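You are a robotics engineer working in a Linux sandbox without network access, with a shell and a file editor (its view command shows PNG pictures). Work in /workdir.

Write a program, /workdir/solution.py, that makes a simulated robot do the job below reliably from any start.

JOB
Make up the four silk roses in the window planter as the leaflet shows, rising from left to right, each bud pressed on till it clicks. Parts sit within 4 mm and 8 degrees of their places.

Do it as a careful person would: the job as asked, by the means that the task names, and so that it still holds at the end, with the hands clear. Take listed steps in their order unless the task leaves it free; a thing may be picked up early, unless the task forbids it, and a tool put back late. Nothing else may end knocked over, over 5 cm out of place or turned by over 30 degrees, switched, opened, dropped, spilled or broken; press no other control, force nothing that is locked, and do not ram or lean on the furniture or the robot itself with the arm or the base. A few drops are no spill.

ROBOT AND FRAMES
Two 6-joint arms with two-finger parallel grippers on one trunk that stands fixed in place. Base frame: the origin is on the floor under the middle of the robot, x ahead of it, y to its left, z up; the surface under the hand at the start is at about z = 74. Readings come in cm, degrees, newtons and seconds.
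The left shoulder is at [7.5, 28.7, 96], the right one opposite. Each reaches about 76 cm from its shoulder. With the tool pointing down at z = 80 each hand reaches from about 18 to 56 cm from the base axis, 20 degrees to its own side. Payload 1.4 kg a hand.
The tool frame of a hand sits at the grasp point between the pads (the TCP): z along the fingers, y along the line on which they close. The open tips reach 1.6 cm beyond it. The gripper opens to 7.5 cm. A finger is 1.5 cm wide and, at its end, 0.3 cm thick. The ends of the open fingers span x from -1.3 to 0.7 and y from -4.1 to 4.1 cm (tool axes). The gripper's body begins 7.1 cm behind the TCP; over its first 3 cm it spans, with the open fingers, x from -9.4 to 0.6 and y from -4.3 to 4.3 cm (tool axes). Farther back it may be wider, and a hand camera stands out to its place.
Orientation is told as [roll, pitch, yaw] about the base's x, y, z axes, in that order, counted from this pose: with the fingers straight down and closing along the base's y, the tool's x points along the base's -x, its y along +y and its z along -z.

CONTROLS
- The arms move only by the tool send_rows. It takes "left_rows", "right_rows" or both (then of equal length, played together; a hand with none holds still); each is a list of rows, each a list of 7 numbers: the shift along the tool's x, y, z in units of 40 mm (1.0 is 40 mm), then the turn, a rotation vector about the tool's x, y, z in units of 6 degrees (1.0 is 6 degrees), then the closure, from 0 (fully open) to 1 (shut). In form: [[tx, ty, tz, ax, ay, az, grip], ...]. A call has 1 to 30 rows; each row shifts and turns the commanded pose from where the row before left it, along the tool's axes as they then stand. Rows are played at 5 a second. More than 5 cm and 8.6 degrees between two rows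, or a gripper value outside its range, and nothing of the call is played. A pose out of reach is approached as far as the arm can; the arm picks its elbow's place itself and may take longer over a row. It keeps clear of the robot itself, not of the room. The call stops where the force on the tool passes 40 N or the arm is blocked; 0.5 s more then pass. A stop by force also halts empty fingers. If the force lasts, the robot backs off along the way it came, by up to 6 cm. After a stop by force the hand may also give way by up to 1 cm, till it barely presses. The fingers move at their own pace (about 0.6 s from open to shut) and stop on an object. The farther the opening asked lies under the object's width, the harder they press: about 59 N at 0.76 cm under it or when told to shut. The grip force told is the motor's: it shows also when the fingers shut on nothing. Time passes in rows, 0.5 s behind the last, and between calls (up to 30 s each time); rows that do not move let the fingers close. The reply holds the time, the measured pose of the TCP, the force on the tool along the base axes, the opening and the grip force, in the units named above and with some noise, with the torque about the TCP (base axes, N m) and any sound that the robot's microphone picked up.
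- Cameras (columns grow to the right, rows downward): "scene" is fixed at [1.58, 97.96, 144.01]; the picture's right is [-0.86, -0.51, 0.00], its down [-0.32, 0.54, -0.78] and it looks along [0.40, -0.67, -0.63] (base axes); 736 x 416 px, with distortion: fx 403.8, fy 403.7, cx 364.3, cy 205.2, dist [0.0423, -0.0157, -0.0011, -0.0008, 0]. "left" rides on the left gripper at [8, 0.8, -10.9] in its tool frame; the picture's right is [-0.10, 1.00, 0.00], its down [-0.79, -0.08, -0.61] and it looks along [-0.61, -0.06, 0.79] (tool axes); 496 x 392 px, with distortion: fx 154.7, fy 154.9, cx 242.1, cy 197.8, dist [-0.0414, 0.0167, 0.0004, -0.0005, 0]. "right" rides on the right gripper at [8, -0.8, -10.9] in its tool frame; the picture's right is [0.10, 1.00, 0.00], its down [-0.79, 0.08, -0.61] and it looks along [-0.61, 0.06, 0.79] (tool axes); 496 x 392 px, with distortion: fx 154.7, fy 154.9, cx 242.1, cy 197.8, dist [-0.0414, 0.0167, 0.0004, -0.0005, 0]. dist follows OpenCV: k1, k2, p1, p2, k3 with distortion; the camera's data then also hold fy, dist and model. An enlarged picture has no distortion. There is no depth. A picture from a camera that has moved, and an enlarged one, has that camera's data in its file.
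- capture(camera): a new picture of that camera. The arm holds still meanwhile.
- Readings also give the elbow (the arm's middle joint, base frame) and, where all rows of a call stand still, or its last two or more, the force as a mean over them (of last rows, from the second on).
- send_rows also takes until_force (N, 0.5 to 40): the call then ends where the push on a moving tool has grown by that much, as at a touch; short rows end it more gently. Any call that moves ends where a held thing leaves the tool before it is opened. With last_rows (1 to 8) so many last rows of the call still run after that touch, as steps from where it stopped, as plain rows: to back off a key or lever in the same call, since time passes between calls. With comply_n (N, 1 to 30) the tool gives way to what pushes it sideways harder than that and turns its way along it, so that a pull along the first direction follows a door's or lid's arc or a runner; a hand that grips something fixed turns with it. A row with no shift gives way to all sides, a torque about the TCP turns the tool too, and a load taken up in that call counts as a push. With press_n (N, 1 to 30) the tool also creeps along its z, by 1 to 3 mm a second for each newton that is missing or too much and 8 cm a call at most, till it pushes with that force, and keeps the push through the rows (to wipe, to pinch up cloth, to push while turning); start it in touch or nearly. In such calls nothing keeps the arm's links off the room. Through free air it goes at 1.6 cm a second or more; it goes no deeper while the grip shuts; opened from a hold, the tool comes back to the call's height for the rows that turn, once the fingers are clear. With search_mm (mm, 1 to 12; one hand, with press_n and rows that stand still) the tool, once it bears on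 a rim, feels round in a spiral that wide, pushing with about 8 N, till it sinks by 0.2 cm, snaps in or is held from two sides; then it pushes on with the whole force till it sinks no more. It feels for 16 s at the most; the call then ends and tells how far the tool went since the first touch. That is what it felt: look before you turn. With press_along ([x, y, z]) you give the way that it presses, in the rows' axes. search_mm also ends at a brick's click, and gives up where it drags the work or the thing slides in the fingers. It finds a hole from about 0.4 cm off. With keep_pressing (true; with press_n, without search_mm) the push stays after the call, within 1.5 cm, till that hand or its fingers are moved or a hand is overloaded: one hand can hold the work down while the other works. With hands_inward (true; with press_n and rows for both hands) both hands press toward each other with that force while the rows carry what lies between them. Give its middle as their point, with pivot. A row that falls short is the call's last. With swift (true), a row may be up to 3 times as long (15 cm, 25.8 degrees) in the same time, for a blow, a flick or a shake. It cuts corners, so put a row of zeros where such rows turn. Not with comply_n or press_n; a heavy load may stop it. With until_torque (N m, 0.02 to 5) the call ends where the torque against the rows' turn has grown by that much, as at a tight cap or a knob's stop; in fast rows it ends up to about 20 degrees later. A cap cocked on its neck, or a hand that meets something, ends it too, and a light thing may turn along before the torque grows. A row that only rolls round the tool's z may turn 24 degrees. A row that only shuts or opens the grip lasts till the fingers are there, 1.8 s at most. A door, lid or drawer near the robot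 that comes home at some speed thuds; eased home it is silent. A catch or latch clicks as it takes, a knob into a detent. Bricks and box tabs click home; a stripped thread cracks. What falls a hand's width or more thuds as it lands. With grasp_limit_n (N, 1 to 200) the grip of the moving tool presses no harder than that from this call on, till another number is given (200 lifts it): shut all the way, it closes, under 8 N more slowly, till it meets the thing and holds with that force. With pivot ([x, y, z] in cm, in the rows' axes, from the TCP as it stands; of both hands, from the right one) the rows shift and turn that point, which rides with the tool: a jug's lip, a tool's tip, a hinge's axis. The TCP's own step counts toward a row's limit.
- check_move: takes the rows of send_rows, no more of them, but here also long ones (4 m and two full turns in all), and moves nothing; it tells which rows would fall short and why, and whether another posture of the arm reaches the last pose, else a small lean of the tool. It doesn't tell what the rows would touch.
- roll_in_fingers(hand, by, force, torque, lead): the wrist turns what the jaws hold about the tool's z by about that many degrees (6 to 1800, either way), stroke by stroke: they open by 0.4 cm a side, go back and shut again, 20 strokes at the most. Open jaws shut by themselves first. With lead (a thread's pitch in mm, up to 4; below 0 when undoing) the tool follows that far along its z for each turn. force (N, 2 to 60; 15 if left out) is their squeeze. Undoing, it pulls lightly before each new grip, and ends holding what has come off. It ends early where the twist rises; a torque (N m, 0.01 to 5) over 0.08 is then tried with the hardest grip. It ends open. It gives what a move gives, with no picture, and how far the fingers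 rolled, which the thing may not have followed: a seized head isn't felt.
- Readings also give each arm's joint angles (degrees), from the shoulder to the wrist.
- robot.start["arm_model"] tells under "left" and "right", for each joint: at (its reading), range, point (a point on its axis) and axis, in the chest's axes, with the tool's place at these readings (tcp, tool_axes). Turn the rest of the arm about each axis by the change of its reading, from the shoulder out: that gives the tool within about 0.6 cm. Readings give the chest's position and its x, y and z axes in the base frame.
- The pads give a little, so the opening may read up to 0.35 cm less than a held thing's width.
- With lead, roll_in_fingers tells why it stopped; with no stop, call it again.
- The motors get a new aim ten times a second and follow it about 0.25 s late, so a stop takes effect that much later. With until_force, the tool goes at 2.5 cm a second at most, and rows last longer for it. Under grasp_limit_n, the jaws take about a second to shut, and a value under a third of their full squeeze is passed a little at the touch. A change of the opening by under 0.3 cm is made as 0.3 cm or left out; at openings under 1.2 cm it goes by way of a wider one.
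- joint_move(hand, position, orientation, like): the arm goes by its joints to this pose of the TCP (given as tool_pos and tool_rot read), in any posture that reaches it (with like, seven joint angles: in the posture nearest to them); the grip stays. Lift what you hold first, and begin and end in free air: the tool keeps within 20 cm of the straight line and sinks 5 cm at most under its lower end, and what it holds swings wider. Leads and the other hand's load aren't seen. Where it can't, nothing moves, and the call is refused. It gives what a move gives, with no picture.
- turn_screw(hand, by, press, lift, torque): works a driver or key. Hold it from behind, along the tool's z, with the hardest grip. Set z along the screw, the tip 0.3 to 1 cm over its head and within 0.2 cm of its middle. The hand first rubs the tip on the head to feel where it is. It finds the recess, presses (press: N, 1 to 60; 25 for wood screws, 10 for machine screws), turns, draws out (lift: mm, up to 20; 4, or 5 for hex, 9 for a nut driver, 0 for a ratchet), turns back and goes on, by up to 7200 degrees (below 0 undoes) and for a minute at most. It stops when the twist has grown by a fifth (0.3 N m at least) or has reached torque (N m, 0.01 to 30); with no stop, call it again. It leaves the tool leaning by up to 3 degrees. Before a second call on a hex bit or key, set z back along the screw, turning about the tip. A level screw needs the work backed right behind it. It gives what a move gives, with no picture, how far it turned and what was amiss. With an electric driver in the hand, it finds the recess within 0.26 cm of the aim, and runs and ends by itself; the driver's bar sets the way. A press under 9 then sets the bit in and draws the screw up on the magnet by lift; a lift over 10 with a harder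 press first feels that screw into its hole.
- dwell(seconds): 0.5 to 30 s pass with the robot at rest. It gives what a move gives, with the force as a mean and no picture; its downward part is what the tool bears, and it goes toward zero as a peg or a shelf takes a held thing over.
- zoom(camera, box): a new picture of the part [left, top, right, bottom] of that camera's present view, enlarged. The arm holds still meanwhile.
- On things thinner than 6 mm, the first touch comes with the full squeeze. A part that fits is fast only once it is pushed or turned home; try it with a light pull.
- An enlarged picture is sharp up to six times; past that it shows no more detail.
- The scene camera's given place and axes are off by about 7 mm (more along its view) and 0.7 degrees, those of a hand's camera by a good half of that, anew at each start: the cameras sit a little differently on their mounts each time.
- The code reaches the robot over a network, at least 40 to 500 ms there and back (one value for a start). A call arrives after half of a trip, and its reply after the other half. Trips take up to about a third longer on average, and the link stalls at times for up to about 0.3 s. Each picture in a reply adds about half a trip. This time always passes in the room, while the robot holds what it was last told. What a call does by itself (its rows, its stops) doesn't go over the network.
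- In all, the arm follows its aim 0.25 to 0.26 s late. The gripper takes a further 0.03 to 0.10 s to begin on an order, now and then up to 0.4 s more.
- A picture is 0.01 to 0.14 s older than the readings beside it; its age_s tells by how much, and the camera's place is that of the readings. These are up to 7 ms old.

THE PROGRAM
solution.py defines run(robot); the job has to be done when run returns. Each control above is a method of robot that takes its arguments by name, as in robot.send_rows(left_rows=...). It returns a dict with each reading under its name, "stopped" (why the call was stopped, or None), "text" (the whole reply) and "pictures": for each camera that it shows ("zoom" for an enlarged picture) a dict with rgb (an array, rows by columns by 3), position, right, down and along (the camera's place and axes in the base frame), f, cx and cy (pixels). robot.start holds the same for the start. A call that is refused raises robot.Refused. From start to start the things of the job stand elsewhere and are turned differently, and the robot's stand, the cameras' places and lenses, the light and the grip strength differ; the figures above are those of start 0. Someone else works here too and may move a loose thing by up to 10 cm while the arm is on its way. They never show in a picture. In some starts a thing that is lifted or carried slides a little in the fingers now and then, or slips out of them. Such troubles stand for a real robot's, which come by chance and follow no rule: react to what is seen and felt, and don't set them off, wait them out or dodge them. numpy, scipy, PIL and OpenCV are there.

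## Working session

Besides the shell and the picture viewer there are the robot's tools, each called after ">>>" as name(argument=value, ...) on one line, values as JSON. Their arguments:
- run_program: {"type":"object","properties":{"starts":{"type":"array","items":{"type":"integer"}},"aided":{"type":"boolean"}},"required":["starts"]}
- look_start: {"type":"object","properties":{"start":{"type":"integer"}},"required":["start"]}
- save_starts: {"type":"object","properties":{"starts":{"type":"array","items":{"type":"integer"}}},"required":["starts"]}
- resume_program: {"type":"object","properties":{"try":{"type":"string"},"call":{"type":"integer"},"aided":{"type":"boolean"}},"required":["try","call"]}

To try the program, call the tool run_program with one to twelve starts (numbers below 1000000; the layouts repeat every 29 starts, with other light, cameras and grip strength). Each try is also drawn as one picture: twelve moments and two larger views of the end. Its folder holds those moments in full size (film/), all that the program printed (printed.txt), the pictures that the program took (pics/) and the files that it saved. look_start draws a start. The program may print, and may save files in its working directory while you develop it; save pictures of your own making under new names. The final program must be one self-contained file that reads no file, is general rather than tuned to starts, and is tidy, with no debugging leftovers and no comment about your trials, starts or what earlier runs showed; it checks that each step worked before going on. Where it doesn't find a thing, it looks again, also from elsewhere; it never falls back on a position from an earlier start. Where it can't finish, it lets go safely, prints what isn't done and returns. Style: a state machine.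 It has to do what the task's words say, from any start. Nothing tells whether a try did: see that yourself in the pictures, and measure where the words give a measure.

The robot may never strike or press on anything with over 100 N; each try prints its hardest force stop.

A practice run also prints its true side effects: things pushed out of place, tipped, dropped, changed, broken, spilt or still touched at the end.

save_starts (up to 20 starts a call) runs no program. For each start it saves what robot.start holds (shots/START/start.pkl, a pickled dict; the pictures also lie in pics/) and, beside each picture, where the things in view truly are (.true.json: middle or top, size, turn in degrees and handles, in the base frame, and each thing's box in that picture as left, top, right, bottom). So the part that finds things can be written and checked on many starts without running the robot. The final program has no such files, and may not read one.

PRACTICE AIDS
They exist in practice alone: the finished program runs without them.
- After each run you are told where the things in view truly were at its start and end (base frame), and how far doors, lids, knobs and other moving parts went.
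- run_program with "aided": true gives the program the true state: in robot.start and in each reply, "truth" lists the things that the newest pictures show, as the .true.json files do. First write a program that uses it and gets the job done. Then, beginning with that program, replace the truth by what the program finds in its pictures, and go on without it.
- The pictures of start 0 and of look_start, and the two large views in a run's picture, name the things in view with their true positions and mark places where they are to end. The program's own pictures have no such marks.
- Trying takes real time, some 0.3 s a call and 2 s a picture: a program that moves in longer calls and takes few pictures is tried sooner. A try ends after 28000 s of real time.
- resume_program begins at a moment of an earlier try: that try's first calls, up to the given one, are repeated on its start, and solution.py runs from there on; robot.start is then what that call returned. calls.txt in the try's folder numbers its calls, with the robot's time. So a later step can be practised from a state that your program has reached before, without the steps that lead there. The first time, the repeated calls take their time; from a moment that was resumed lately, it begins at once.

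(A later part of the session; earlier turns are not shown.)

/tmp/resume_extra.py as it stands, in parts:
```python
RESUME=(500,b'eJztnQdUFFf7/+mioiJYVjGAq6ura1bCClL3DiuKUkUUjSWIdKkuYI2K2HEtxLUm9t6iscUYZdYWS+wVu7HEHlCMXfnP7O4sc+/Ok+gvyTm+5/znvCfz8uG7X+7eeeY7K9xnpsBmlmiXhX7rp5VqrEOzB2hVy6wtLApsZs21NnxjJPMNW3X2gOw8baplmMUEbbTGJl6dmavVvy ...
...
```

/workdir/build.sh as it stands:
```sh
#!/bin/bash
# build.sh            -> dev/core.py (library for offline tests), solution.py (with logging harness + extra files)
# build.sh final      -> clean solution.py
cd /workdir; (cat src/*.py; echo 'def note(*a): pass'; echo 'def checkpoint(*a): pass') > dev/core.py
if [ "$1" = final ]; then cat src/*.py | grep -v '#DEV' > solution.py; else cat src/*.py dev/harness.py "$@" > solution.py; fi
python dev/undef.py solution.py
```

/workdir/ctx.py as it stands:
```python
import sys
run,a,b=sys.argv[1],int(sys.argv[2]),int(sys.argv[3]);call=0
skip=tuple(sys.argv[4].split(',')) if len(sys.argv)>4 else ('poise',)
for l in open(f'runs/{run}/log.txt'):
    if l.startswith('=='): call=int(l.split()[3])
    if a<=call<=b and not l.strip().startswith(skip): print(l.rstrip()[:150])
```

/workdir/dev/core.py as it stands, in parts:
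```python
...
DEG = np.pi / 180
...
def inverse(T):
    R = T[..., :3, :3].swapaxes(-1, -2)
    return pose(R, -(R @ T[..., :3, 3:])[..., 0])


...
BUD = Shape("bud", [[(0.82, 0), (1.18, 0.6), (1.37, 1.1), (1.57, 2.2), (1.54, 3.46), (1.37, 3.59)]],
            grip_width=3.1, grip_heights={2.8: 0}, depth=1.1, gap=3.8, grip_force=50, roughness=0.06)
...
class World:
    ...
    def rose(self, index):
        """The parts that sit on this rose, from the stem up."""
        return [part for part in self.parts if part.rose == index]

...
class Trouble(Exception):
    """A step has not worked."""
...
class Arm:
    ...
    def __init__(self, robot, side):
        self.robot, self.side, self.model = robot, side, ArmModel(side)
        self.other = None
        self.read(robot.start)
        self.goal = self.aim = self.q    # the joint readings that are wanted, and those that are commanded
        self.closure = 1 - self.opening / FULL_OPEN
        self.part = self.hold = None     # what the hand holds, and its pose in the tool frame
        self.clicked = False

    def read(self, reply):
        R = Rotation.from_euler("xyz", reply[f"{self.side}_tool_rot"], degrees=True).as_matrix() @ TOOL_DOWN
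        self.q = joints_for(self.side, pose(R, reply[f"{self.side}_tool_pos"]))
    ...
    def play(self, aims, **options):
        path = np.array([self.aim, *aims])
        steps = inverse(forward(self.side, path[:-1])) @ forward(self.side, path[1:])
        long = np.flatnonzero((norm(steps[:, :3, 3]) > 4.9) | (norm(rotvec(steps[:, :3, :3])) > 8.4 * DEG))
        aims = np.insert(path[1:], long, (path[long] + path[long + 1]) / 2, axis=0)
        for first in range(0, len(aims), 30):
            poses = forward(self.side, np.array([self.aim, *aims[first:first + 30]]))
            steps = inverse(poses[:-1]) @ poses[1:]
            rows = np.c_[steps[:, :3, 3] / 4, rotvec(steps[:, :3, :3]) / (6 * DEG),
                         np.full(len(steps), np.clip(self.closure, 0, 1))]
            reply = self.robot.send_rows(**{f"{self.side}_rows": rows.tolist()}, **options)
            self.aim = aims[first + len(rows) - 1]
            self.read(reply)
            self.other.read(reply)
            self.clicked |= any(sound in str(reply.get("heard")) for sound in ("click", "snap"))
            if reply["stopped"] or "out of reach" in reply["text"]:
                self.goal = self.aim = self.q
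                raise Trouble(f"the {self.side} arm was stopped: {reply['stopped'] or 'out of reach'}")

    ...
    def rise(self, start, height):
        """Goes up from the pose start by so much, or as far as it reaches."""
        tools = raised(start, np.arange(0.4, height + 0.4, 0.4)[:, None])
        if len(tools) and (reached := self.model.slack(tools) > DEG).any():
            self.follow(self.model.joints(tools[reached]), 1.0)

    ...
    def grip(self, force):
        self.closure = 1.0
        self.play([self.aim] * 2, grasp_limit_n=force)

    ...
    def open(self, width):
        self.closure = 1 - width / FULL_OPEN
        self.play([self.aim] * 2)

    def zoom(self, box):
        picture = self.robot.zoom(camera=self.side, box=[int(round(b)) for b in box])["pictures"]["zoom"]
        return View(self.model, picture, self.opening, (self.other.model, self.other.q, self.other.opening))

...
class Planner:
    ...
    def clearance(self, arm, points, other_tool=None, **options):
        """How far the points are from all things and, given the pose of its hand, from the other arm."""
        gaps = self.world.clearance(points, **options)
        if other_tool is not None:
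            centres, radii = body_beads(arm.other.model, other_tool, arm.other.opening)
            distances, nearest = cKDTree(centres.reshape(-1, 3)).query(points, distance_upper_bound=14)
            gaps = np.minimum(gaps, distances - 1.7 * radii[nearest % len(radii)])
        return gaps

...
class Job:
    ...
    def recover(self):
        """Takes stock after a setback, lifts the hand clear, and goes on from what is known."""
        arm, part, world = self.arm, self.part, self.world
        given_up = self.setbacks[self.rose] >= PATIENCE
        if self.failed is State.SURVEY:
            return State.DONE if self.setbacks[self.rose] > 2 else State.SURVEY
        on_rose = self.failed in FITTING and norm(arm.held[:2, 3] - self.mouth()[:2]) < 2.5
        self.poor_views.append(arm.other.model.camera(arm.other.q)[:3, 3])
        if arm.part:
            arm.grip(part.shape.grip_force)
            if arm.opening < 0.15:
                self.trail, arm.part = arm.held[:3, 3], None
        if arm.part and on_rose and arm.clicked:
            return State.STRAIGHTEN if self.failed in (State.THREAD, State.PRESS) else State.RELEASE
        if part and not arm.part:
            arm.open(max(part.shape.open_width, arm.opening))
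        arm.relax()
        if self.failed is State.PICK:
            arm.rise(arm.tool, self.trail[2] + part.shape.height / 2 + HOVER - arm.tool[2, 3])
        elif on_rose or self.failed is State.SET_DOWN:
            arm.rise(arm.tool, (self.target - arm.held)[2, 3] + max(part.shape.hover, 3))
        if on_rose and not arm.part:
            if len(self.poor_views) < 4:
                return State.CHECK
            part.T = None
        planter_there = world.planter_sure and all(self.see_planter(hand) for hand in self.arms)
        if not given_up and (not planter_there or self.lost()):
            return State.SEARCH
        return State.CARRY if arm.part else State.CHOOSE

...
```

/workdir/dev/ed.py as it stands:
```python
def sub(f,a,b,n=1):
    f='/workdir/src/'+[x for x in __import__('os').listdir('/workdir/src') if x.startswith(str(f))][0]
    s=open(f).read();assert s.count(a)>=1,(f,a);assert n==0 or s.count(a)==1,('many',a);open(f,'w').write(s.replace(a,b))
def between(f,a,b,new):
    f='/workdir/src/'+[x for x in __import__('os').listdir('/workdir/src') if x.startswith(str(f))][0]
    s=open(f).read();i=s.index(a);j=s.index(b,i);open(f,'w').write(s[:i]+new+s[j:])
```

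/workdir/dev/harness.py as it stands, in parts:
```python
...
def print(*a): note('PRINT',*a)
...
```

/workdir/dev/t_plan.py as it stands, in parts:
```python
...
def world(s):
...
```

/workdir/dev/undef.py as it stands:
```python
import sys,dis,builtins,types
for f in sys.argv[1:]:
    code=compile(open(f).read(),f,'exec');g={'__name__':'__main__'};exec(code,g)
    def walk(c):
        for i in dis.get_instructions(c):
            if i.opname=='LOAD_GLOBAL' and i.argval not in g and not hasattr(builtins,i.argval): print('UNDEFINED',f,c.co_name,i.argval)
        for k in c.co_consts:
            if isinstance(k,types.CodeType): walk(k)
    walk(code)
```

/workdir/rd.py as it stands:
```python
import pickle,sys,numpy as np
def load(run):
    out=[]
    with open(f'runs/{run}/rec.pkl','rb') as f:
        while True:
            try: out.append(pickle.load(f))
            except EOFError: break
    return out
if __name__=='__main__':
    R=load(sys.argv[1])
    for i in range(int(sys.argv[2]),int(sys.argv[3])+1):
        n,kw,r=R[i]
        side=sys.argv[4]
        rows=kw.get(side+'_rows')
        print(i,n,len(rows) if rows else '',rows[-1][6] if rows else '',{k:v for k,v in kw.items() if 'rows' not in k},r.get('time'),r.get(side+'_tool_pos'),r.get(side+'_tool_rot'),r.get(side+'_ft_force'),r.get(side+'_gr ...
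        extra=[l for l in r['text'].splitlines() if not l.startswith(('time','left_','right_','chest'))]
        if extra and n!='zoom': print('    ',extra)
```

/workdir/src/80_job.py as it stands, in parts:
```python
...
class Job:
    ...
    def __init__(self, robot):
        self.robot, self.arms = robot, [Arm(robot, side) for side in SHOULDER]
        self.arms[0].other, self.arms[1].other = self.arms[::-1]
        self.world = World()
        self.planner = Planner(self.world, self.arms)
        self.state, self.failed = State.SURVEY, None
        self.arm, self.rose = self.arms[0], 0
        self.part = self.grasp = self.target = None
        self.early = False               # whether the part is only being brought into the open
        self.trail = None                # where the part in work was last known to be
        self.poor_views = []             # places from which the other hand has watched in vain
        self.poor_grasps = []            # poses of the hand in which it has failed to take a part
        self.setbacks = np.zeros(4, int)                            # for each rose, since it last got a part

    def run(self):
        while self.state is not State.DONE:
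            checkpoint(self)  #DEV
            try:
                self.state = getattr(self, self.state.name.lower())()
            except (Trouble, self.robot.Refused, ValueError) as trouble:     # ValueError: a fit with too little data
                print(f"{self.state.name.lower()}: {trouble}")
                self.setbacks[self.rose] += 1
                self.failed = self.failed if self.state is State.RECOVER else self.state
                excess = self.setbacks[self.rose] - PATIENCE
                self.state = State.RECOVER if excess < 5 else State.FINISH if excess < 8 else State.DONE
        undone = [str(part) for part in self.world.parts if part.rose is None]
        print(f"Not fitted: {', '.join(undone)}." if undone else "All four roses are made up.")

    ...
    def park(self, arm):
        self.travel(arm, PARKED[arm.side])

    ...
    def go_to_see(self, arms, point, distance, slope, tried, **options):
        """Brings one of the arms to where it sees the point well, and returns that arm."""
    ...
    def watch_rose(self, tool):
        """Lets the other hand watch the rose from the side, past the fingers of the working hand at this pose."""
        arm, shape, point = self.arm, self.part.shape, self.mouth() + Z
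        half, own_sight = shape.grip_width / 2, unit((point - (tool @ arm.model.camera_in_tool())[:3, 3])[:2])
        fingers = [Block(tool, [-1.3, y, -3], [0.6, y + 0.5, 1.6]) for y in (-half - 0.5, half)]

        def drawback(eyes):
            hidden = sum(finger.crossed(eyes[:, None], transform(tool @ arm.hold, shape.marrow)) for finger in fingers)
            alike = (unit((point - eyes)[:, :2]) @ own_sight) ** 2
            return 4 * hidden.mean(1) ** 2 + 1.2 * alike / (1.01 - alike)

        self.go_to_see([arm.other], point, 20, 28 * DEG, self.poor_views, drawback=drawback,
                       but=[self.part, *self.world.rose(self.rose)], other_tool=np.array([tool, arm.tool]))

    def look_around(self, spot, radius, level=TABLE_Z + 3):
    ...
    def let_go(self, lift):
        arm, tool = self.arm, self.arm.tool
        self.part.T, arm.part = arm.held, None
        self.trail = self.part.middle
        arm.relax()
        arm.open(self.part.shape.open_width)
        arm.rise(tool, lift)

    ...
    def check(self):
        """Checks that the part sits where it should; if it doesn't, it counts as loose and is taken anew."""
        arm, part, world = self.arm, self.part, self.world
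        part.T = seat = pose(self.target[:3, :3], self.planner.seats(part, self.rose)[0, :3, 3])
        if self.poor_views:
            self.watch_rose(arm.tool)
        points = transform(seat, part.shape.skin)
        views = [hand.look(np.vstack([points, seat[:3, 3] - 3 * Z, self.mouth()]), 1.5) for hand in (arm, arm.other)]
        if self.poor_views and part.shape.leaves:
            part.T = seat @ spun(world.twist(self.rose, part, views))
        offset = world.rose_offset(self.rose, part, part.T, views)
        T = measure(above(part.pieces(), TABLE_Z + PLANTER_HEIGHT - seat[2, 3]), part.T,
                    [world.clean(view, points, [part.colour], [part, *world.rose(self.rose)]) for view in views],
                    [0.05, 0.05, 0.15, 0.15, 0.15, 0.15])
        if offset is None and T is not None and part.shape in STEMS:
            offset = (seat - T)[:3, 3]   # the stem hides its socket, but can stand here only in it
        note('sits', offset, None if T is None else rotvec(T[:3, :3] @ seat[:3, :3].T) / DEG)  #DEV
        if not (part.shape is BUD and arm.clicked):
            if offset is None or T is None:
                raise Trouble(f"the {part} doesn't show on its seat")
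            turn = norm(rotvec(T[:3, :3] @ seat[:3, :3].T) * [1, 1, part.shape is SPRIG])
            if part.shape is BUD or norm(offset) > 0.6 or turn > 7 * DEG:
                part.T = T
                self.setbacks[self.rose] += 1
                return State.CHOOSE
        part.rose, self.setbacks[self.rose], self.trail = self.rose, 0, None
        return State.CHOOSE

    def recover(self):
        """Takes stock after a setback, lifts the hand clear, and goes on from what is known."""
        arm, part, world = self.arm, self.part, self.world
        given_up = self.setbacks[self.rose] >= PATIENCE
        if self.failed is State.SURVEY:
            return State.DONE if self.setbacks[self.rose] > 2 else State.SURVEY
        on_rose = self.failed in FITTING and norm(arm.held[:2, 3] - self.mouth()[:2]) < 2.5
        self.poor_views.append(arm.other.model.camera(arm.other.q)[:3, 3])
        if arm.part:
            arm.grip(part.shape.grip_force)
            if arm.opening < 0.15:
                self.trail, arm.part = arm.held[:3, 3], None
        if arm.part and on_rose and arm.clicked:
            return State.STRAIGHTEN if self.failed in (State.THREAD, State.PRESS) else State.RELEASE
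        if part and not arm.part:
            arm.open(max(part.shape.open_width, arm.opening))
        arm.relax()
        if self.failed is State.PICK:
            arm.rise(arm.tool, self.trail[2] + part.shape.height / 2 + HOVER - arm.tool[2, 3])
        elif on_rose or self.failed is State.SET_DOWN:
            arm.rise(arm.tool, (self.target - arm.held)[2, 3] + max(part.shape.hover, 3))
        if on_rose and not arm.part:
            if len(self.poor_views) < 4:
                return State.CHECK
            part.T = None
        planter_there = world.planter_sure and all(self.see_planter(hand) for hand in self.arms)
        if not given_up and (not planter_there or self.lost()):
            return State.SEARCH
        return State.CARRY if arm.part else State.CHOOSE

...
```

```bash
cd /workdir; python ctx.py 024_start37 488 560 poise,see,pair,planter,viewpoint,measure | grep -v "^ \(see\|pair\|measure\)" | cut -c1-170 | head -50; cat src/50_world.py | sed -n '/def confirm(/,/^    def [a-z_]*(/p;/def rose_offset/,/^    def twist/p'
```

```text
== RECOVER call 492 t 1085 cpu 111 done 11
== CHECK call 495 t 1088 cpu 111 done 11
twist <0.43 2.2/4.5 d0.15 #300> 3.99 [0. 0. 0. 0. 0. 0. 0. 0.]
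sits None None
PRINT check: the calyx doesn't show on its seat
== RECOVER call 498 t 1091 cpu 112 done 11
== CHECK call 500 t 1094 cpu 112 done 11
twist <0.24 2.2/8.7 d0.15 #304> 15.71 [0. 0. 0. 0. 0. 0. 0. 0.]
sits None None
PRINT check: the calyx doesn't show on its seat
== RECOVER call 503 t 1096 cpu 113 done 11
== SEARCH call 507 t 1100 cpu 113 done 11
best calyx <0.80 3.6/3.9 0.0/0.0 d0.58 #310> [32.2  -4.78 74.33] -0.90
closer 1 [32.2  -5.35 81.  ]
best calyx <0.83 7.0/7.3 7.2/8.1 8.5/12.5 8.2/8.6 0.0/0.0 d0.02 #311> [32.2  -4.51 74.78] -0.08
found calyx [32.2  -4.51 74.78] 0.00 <0.83 7.0/7.3 7.2/8.1 8.5/12.5 8.2/8.6 0.0/0.0 d0.02 #311>
== CHOOSE call 524 t 1154 cpu 120 done 11
choose calyx [32.2  -4.51 74.78] tilt 0.00 left 19.41
== PICK call 524 t 1154 cpu 120 done 11
confirm <0.93 11.3/11.7 d0.16 #313> [ 0.03 -0.05  0.01]
confirm <0.93 11.3/11.6 d0.16 #314> [-0.07  0.01  0.01]
confirm <0.93 10.9/11.2 d0.16 #315> [-0.07 -0.18 -0.05]
at grasp [ 0.13 -0.01  0.28]
confirm <0.94 11.1/11.4 d0.15 #316> [ 0.04  0.06 -0.05]
at grasp [-0.03 -0.11  0.38]
confirm <0.93 11.0/11.3 d0.16 #317> [-0.04 -0.01 -0.02]
at grasp [ 0.05 -0.1   0.38]
gripped 3.03 [ 0.01 -0.04 -0.32]
hold [0.4  2.07 0.43] at [-0.07  0.17  1.54] 3.03
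== CARRY call 543 t 1194 cpu 121 done 11
carry True [40.58 12.96 91.23] [0. 0. 1.] [-27.28  13.57  97.65  45.56   0.56   2.04]
== AIM call 547 t 1212 cpu 122 done 11
hold [0.91 1.04 0.11] at [0.03 0.32 1.54] 3.03
 offset [ 0.2  -0.03 -0.09] res 0.02
aim off [ 0.21 -0.18  0.17] 1.56
== THREAD call 552 t 1223 cpu 122 done 11
thread -0.70 [ 0.   -0.05  0.02] [1.  0.5 1.3]
thread -1.30 [ 0.07 -0.04  0.11] [0.4 0.3 1.5]
thread -2.20 [ 0.08 -0.05  0.28] [ 0.1 -0.4  1.1]
thread -3.70 [ 0.17 -0.14  0.25] [0.5 0.8 2.9]
== RELEASE call 556 t 1230 cpu 122 done 11
== CHECK call 559 t 1235 cpu 122 done 11
 offset [0.02 0.05 0.  ] res 0.00
sits [0.02 0.05 0.  ] [-0.19 -0.2   0.41]
    def confirm(self, part, view):
        """Measures a loose part's pose anew, or forgets it if the view shows that the part isn't there."""
        view = self.clean(view, transform(part.T, part.shape.marrow), [part.colour], [part])
        tilt = 0.12 if abs(part.T[2, 2]) < 0.99 else 1.5 * DEG
        fit = fit_outline(part.pieces(), part.T, [view], [tilt, tilt, 0.2, 0.3, 0.3, 0.17], slack=0.7)
        note('confirm', fit, transform(fit.T, part.shape.middle) - part.middle)  #DEV
        shown = fit.found[0] > (0.5 if part.shape in STEMS else 0.68) * fit.sought[0] - 1
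        part.T = fit.T if shown and norm(transform(fit.T - part.T, part.shape.middle)) < 0.7 else None
        return part.T is not None

    def rose_offset(self, index, part, T, views):
    def rose_offset(self, index, part, T, views):
        """How far the rose is from its place on the map, if the part is at T; None if the views don't tell."""
        rose = [own for own in self.rose(index) if own is not part]
        pieces = above(part.shape.pieces(part.colour, T), TABLE_Z + PLANTER_HEIGHT)
        base = [piece for own in rose for piece in own.shape.pieces(own.colour, own.T)]
        mouth = self.mouth(index, part.shape)[:3, 3]
        part_views = [self.clean(view, transform(T, part.shape.marrow), [part.colour], [part]) for view in views]
        if rose:
            base = above(base, mouth[2] - SPIKE - 0.7)
            views = [self.clean(view, np.array([mouth, mouth - SPIKE * Z]), [own.colour for own in rose], [part, *rose])
                     for view in views]
        else:
            base = [replace(SOCKET_RIMS[index], points=transform(self.planter.T, SOCKET_RIMS[index].points))]
            views = [self.clean(view, mouth[None], [], [part]).with_brass() for view in views]
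        views = [view.without([piece.points for piece in pieces]) for view in views]
        return offset_between(pieces, part_views, base, views)

    def twist(self, index, part, views):
```

```bash
cd /workdir; cp -r src dev/src_024; python - <<'E'
import sys;sys.path.insert(0,'dev')
from ed import *
sub(70,'''            distances, nearest = cKDTree(centres.reshape(-1, 3)).query(points, distance_upper_bound=14)
            gaps = np.minimum(gaps, distances - 1.7 * radii[nearest % len(radii)])
''','''            for group in (radii < 3, radii > 3):
                balls = cKDTree(centres[..., group, :].reshape(-1, 3))
                distances, nearest = balls.query(points, distance_upper_bound=14)
                gaps = np.minimum(gaps, distances - 1.7 * radii[group][nearest % group.sum()])
''')
sub(60,'''        self.clicked = False

''','''        self.clicked = False
        self.crowded = False             # whether its last move was cut short by the other arm

''')
sub(60,'''            if reply["stopped"] or''','''            self.crowded = "meet the other arm" in reply["text"]
            if reply["stopped"] or''')
sub(60,'''    def zoom(self, box):''','''    def loosen(self, width):
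        """Opens from a hold. Fingers that spread against something would lift it, and so come back halfway."""
        held = self.opening
        self.open(width)
        if held + 0.6 < self.opening < width - 0.2:
            self.open((held + self.opening) / 2)

    def zoom(self, box):''')
sub(80,'''        arm.open(self.part.shape.open_width)
        arm.rise(tool, lift)''','''        arm.loosen(self.part.shape.open_width)
        arm.rise(tool, lift)''')
sub(80,'''        self.go_to_see([arm.other], point, 20, 28 * DEG, self.poor_views, drawback=drawback,
                       but=[self.part, *self.world.rose(self.rose)], other_tool=np.array([tool, arm.tool]))
''','''        way = np.array([arm.tool, tool, self.target @ inverse(arm.hold)])
        self.go_to_see([arm.other], point, 20, 28 * DEG, self.poor_views, drawback=drawback,
                       but=[self.part, *self.world.rose(self.rose)], other_tool=way)
''')
sub(80,'''        if arm.part:
            arm.grip(part.shape.grip_force)
''','''        if arm.crowded:
            arm.crowded = False
            self.park(arm.other)
        if arm.part:
            arm.grip(part.shape.grip_force)
''')
sub(80,'''        if not (part.shape is BUD and arm.clicked):
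            if offset is None or T is None:
                raise Trouble(f"the {part} doesn't show on its seat")
''','''        if part.shape is BUD and arm.clicked:                       # it is fast, and must not be taken again
            if offset is None and len(self.poor_views) < 3:
                raise Trouble(f"the {part} doesn't show on its seat")
            if offset is None:
                self.unconfirmed.append(part)
        else:
            if offset is None or T is None:
                raise Trouble(f"the {part} doesn't show on its seat")
''')
sub(80,'''        self.setbacks = np.zeros''','''        self.unconfirmed = []            # buds that have clicked, but whose roses were not seen standing afterwards
        self.setbacks = np.zeros''')
sub(80,'''        undone = [str(part) for part in self.world.parts if part.rose is None]
        print(f"Not fitted: {', '.join(undone)}." if undone''','''        undone = [str(part) for part in self.world.parts if part.rose is None or part in self.unconfirmed]
        print(f"Not seen in place: {', '.join(undone)}." if undone''')
E
./build.sh; grep -n "def check" -A36 src/80_job.py | tail -22; cat dev/t_smoke.py
```

```text
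430-            offset = (seat - T)[:3, 3]   # the stem hides its socket, but can stand here only in it
431-        note('sits', offset, None if T is None else rotvec(T[:3, :3] @ seat[:3, :3].T) / DEG)  #DEV
432-        if part.shape is BUD and arm.clicked:                       # it is fast, and must not be taken again
433-            if offset is None and len(self.poor_views) < 3:
434-                raise Trouble(f"the {part} doesn't show on its seat")
435-            if offset is None:
436-                self.unconfirmed.append(part)
437-        else:
438-            if offset is None or T is None:
439-                raise Trouble(f"the {part} doesn't show on its seat")
440-            turn = norm(rotvec(T[:3, :3] @ seat[:3, :3].T) * [1, 1, part.shape is SPRIG])
441-            if part.shape is BUD or norm(offset) > 0.6 or turn > 7 * DEG:
442-                part.T = T
443-                self.setbacks[self.rose] += 1
444-                return State.CHOOSE
445-        part.rose, self.setbacks[self.rose], self.trail = self.rose, 0, None
446-        return State.CHOOSE
447-
448-    def recover(self):
449-        """Takes stock after a setback, lifts the hand clear, and goes on from what is known."""
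450-        arm, part, world = self.arm, self.part, self.world
451-        given_up = self.setbacks[self.rose] >= PATIENCE
from dl import *
import core
core.note=lambda *a:print('   ',*[f'<{x.agreement:.2f} {x.merit:.1f}>' if isinstance(x,Fit) else x for x in a])
class Fake:
    class Refused(Exception): pass
    def __init__(s,job,R,n): s.job=job;s.R=R;s.n=n;s.T={a.side:forward(a.side,a.aim) for a in job.arms};s.k={h:n for h in SHOULDER}
    def send_rows(s,**kw):
        r={'stopped':None,'text':'','heard':'click' if s.job.state.name=='PRESS' else None}
        for a in s.job.arms:
            h=a.side
            for row in np.array(kw.get(h+'_rows',[])): s.T[h]=s.T[h]@pose(rot(row[3:6]*6*DEG),row[:3]*4)
            r[h+'_tool_pos']=s.T[h][:3,3];r[h+'_tool_rot']=Rotation.from_matrix(s.T[h][:3,:3]@TOOL_DOWN).as_euler('xyz',degrees=True);r[h+'_ft_force']=[0,0,0];r[h+'_gripper_width']=s.job.part.shape.grip_width
        return r
    def zoom(s,camera,box):
        s.k[camera]=next(i for i in range(s.k[camera]+1,len(s.R)) if s.R[i][0]=='zoom' and s.R[i][1]['camera']==camera);return s.R[s.k[camera]][2]
run=sys.argv[1];R=recs(run);L=[l.split() for l in open(f'../runs/{run}/log.txt') if l.startswith('==')]
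for st,fn in [('CHOOSE',0),('PICK',0),('CARRY',0),('AIM',0),('THREAD',0),('PRESS',0),('RELEASE','straighten'),('RELEASE',0),('CHECK',0),('SET_DOWN',0),('RECOVER',0)]:
    c=[int(l[3]) for l in L if l[1]==st]
    for n in (c[0],c[-3 if len(c)>2 else -1]):
        job=job_at(run,n,st);job.early=False
        if fn=='straighten' and job.part.shape is not BUD: continue
        f=Fake(job,R,n);job.robot=f
        for a in job.arms: a.robot=f
        try: print(st,n,getattr(job,fn or st.lower())())
        except Trouble as t: print(st,n,'trouble',t)
```

```bash
cd /workdir; python - <<'E'
import sys;sys.path.insert(0,'dev')
from ed import *
sub(60,"if held + 0.6 < self.opening","if held + 0.3 < self.opening")
sub(80,"            if len(self.poor_views) < 4:\n","            if len(self.poor_views) < 4 or arm.clicked:\n")
E
sed -i 's/job=job_at(run,n,st);job.early=False/job=job_at(run,n,st);job.early=False;job.unconfirmed=[];job.arms[0].crowded=job.arms[1].crowded=True/' dev/t_smoke.py; ./build.sh; cd dev; python t_smoke.py 024_start56 2>&1 | grep -v "^   "; cd ..; cat resume.py
```

```text
CHOOSE 83 State.PICK
CHOOSE 800 State.PICK
PICK 83 trouble the short stem is no longer where it was
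PICK 732 trouble the pink bud is no longer where it was
CARRY 93 State.AIM
CARRY 776 State.AIM
AIM 98 State.THREAD
AIM 781 State.THREAD
THREAD 103 State.RELEASE
THREAD 786 State.PRESS
PRESS 703 State.STRAIGHTEN
PRESS 788 State.STRAIGHTEN
RELEASE 795 State.RELEASE
RELEASE 107 State.CHECK
RELEASE 795 State.CHECK
CHECK 110 State.CHOOSE
CHECK 798 State.CHOOSE
SET_DOWN 340 trouble the leaf sprig has not stayed as it was set down
SET_DOWN 340 trouble the leaf sprig has not stayed as it was set down
RECOVER 349 State.SEARCH
RECOVER 349 State.SEARCH
"""resume.py RUN CALL [STATE] [extra code] -> builds solution.py resuming from that checkpoint"""
import sys,pickle,base64,subprocess
run,n=sys.argv[1],int(sys.argv[2]);f=open(f'/workdir/runs/{run}/states.pkl','rb');hit=None
while True:
    try: r=pickle.load(f)
    except EOFError: break
    if r[0]==n and (len(sys.argv)<4 or sys.argv[3] in('',r[1])) and not hit: hit=r
open('/tmp/resume_extra.py','w').write(f'RESUME=({n},{base64.b64encode(hit[2])!r})\n'+(sys.argv[4]+'\n' if len(sys.argv)>4 else ''))
subprocess.run(['/workdir/build.sh','/tmp/resume_extra.py']);print(hit[:2])
```

```bash
cd /workdir; cat > resume2.py <<'E'
"""resume2.py RUN:CALL:STATE ... -- 'extra code' -> solution.py that picks the checkpoint by the robot's time"""
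import sys,pickle,base64,subprocess
i=sys.argv.index('--');S={}
for a in sys.argv[1:i]:
    run,n,st=a.split(':');n=int(n);f=open(f'/workdir/runs/{run}/states.pkl','rb');hit=None
    while True:
        try: r=pickle.load(f)
        except EOFError: break
        if r[0]==n and st==r[1] and not hit: hit=r
    t=[float(l.split()[1]) for l in open(f'/workdir/runs/{run}/calls.txt') if l.split()[0]==str(n)][0]
    S[t]=(n,base64.b64encode(hit[2]));print(hit[:2],t)
open('/tmp/resume_extra.py','w').write(f'_S={S!r}\n_run=run\ndef run(robot):\n    global RESUME\n    RESUME=_S[min(_S,key=lambda t:abs(t-robot.dwell(seconds=0.5)["time"]))]\n    _run(robot)\n'+sys.argv[i+1]+'\n')
subprocess.run(['/workdir/build.sh','/tmp/resume_extra.py'])
E
python resume2.py 024_start97:858:RELEASE 024_start55:603:RECOVER -- 'def patch(job):
    global STOP
    job.unconfirmed=[];job.arms[0].crowded=job.state is State.RECOVER;job.arms[1].crowded=False
    if job.arms[0].crowded: STOP=lambda job,done:done>=17
'
```

```text
(858, 'RELEASE') 2041.0
(603, 'RECOVER') 1212.6
```

>>> resume_program(try="024_start97", call=858)

```text
start 97: the program ran to its end; ended at 2147 s after 44 calls; force stops 0; side effects: none; picture: runs/025_start97/film.png
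truly, at the start (base frame, cm): window planter middle [54.4, 11.2, 76.5], turned -81.0 degrees; short rose stem middle [52.7, 36.8, 81.4], turned -75.0 degrees; leaf sprig middle [34.8, 29.0, 76.0], turned 108.0 degrees; rose calyx middle [31.3, 18.7, 74.8], turned -42.0 degrees; yellow petal ring middle [58.5, -11.4, 75.2], turned -33.0 degrees; middle rose stem middle [50.3, 45.5, 82.4], turned -75.0 degrees; leaf sprig middle [64.4, 43.4, 76.0], turned 119.0 degrees; rose calyx middle [34.9, 34.8, 74.8], turned -176.0 degrees; pink petal ring middle [30.6, -12.3, 75.2], turned 64.0 degrees; tall rose stem middle [53.8, 32.5, 83.4], turned -75.0 degrees; leaf sprig middle [39.4, 40.5, 77.2], turned 2.0 degrees; rose calyx middle [33.3, -22.2, 74.8], turned -101.0 degrees; red petal ring middle [52.2, -20.3, 75.2], turned -82.0 degrees; tallest rose stem middle [51.5, 41.1, 84.4], turned -75.0 degrees; leaf sprig middle [51.0, 57.4, 76.0], turned -44.0 degrees; rose calyx middle [43.4, 22.4, 74.8], turned -54.0 degrees
truly, at the end (base frame, cm): window planter middle [54.4, 11.2, 76.5], turned -81.0 degrees; short rose stem middle [52.7, 23.0, 82.0], turned -122.0 degrees; leaf sprig middle [53.9, 15.1, 85.2], turned 147.0 degrees; rose calyx middle [55.2, 7.2, 90.0], turned 31.0 degrees; yellow petal ring middle [52.7, 23.0, 88.0], turned -36.0 degrees; middle rose stem middle [53.9, 15.2, 83.0], turned -123.0 degrees; leaf sprig middle [56.2, -0.7, 89.2], turned 148.0 degrees; rose calyx middle [53.8, 15.1, 88.0], turned -147.0 degrees; pink petal ring middle [53.9, 15.1, 90.0], turned 116.0 degrees; tall rose stem middle [55.0, 7.2, 84.0], turned -97.0 degrees; leaf sprig middle [55.0, 7.2, 87.2], turned -31.0 degrees; rose calyx middle [56.3, -0.9, 92.0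], turned -79.0 degrees; red petal ring middle [55.0, 7.2, 92.0], turned -89.0 degrees; tallest rose stem middle [56.2, -0.7, 85.0], turned -145.0 degrees; leaf sprig middle [52.7, 23.1, 83.2], turned -32.0 degrees; rose calyx middle [52.7, 22.9, 86.0], turned -99.0 degrees
```

>>> resume_program(try="024_start55", call=603)

```text
start 55: the program ran to its end; ended at 1269 s after 28 calls; force stops 0; side effects: none; picture: runs/026_start55/film.png
truly, at the start (base frame, cm): window planter middle [42.7, 19.3, 76.5], turned -90.0 degrees; short rose stem middle [45.8, 48.5, 81.4], turned -91.0 degrees; leaf sprig middle [21.1, 52.7, 76.0], turned 38.0 degrees; rose calyx middle [52.3, 40.0, 74.8], turned 79.0 degrees; yellow petal ring middle [46.7, -4.5, 75.2], turned 96.0 degrees; middle rose stem middle [46.0, 57.5, 82.4], turned -91.0 degrees; leaf sprig middle [45.3, 65.3, 76.0], turned 101.0 degrees; rose calyx middle [53.9, 4.7, 74.8], turned -47.0 degrees; pink petal ring middle [38.2, -22.3, 75.2], turned -121.0 degrees; tall rose stem middle [45.7, 44.0, 83.4], turned -91.0 degrees; leaf sprig middle [39.7, 50.0, 76.0], turned -1.0 degrees; rose calyx middle [41.6, -11.0, 74.8], turned -7.0 degrees; red petal ring middle [50.3, -25.3, 75.2], turned 174.0 degrees; tallest rose stem middle [45.9, 53.0, 84.4], turned -91.0 degrees; leaf sprig middle [54.8, 58.3, 76.0], turned -140.0 degrees; rose calyx middle [33.3, 28.0, 74.8], turned 170.0 degrees
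truly, at the end (base frame, cm): window planter middle [42.7, 19.3, 76.5], turned -90.0 degrees; short rose stem middle [42.7, 31.3, 82.0], turned -50.0 degrees; leaf sprig middle [42.8, 7.3, 89.2], turned -41.0 degrees; rose calyx middle [42.7, 23.4, 88.0], turned 84.0 degrees; yellow petal ring middle [42.7, 31.3, 88.0], turned 92.0 degrees; middle rose stem middle [42.7, 23.3, 83.0], turned -84.0 degrees; leaf sprig middle [42.8, 15.3, 87.2], turned -41.0 degrees; rose calyx middle [42.9, 31.3, 86.0], turned 1.0 degrees; pink petal ring middle [42.7, 23.3, 90.0], turned -97.0 degrees; tall rose stem middle [42.7, 15.3, 84.0], turned -179.0 degrees; leaf sprig middle [42.7, 31.3, 83.2], turned -39.0 degrees; rose calyx middle [42.9, 15.4, 90.0], turned 36.0 degrees; red petal ring middle [42.7, 15.3, 92.0], turned -174.0 degrees; leaf sprig middle [42.7, 23.3, 85.2], turned 140.0 degrees; rose calyx middle [42.7, 7.2, 92.0], turned -154.0 degrees; purple petal ring middle [42.8, 7.3, 94.0], turned -8.0 degrees
```

```bash
cd /workdir; grep -hv "^ \(see\|pair\|measure\)\|^poise\|^confirm" runs/025_start97/log.txt | cut -c1-150 | head -12; python rd.py 025_start97 1 4 left | cut -c1-170| grep -v allow; grep -hv "^ \(see\|pair\|measure\)\|^poise" runs/026_start55/log.txt | cut -c1-150; ./build.sh
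```

```text
== RELEASE call 858 t 2041 cpu 2 done 18
== CHECK call 862 t 2055 cpu 2 done 18
 offset [-0.09 -0.11  0.31] res 0.00
sits [-0.09 -0.11  0.31] None
== CHOOSE call 864 t 2055 cpu 2 done 19
choose violet bud [ 39.01 -22.66  77.04] tilt 0.00 right 11.36
== PICK call 864 t 2055 cpu 2 done 19
planter there <0.74 7.2/9.2 d0.13 #6>
at grasp [0.01 0.02 0.07]
gripped 2.98 [-0.03  0.05  0.06]
hold [-0.04 -3.6  -0.31] at [ 0.01 -0.01  1.23] 2.98
== CARRY call 874 t 2072 cpu 3 done 19
1 send_rows 1 1.0 {} 2044.7 [54.66, 7.51, 95.13] [-2.3, -37.2, -18.3] [1.0, -0.4, 0.7] 3.04 48.8 [24.9, 35.5, 0.0, 69.6, 37.6, 91.7, 5.3]
2 send_rows 2 0.3733333333333333 {} 2050.6 [54.65, 7.51, 95.11] [-2.3, -37.2, -18.3] [0.5, -0.9, 0.3] 4.08 0.1 [24.9, 35.5, 0.0, 69.7, 37.6, 91.7, 5.3]
3 send_rows 2 0.5253333333333333 {} 2052.3 [54.65, 7.51, 95.11] [-2.3, -37.2, -18.3] [1.1, -0.1, -0.1] 3.58 0.0 [24.9, 35.5, 0.0, 69.7, 37.6, 91.7, 5.3]
4 send_rows 8 0.5253333333333333 {} 2054.7 [54.75, 7.61, 100.13] [-2.4, -37.2, -18.1] [-4.1, 2.8, -0.2] 3.58 0.1 [24.7, 36.8, 0.0, 56.2, 49.8, 91.6, 5.2]
== RECOVER call 603 t 1213 cpu 1 done 16
planter there <0.94 11.4/11.6 d0.06 #1>
planter there <0.00 0.0/0.0 d0.15 #2>
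== CARRY call 609 t 1225 cpu 1 done 16
carry True [42.42 31.27 87.49] [ 0. -0.  1.] [  0.51   1.7  119.78  25.77  -4.96  -7.96]
planter there <0.92 9.9/10.2 d0.08 #3>
viewpoint right 6.52 [  0.58 -26.93  14.27]
== AIM call 614 t 1241 cpu 2 done 16
hold [-0.65 -1.01  0.09] at [-0.01 -0.01  1.44] 3.03
 offset [-0.39 -0.01  0.22] res 0.02
aim off [-0.34  0.05  0.36] 0.99
== THREAD call 618 t 1248 cpu 2 done 16
thread -0.70 [ 0.05  0.01 -0.01] [-0.6  0.1  1.9]
thread -1.40 [ 0.12 -0.04  0.08] [-2.1  0.   0.1]
== PRESS call 620 t 1254 cpu 2 done 16
press 12 [ 0.29  0.04 -0.22] [-1.1  0.3 -0.6] 3.03
SOUND heard: snap
press 15 [ 0.19 -0.01 -0.33] [ 1.4 -0.1 -1.3] 3.03
== STRAIGHTEN call 622 t 1264 cpu 2 done 16
twist <0.89 13.9/15.0 d0.13 #11> 0.84 [ 0.  0.  0.  0.  0.  0.  0.  0. 10. 10. 10.  0.  0.  0.  0.  0.  0.  0.]
== RELEASE call 624 t 1264 cpu 3 done 16
== CHECK call 627 t 1268 cpu 3 done 16
 offset [0.06 0.04 0.23] res 0.05
sits [0.06 0.04 0.23] None
== CHOOSE call 629 t 1268 cpu 3 done 17
stopped by harness
END done 17 t 1268.40 cpu 2.77
```

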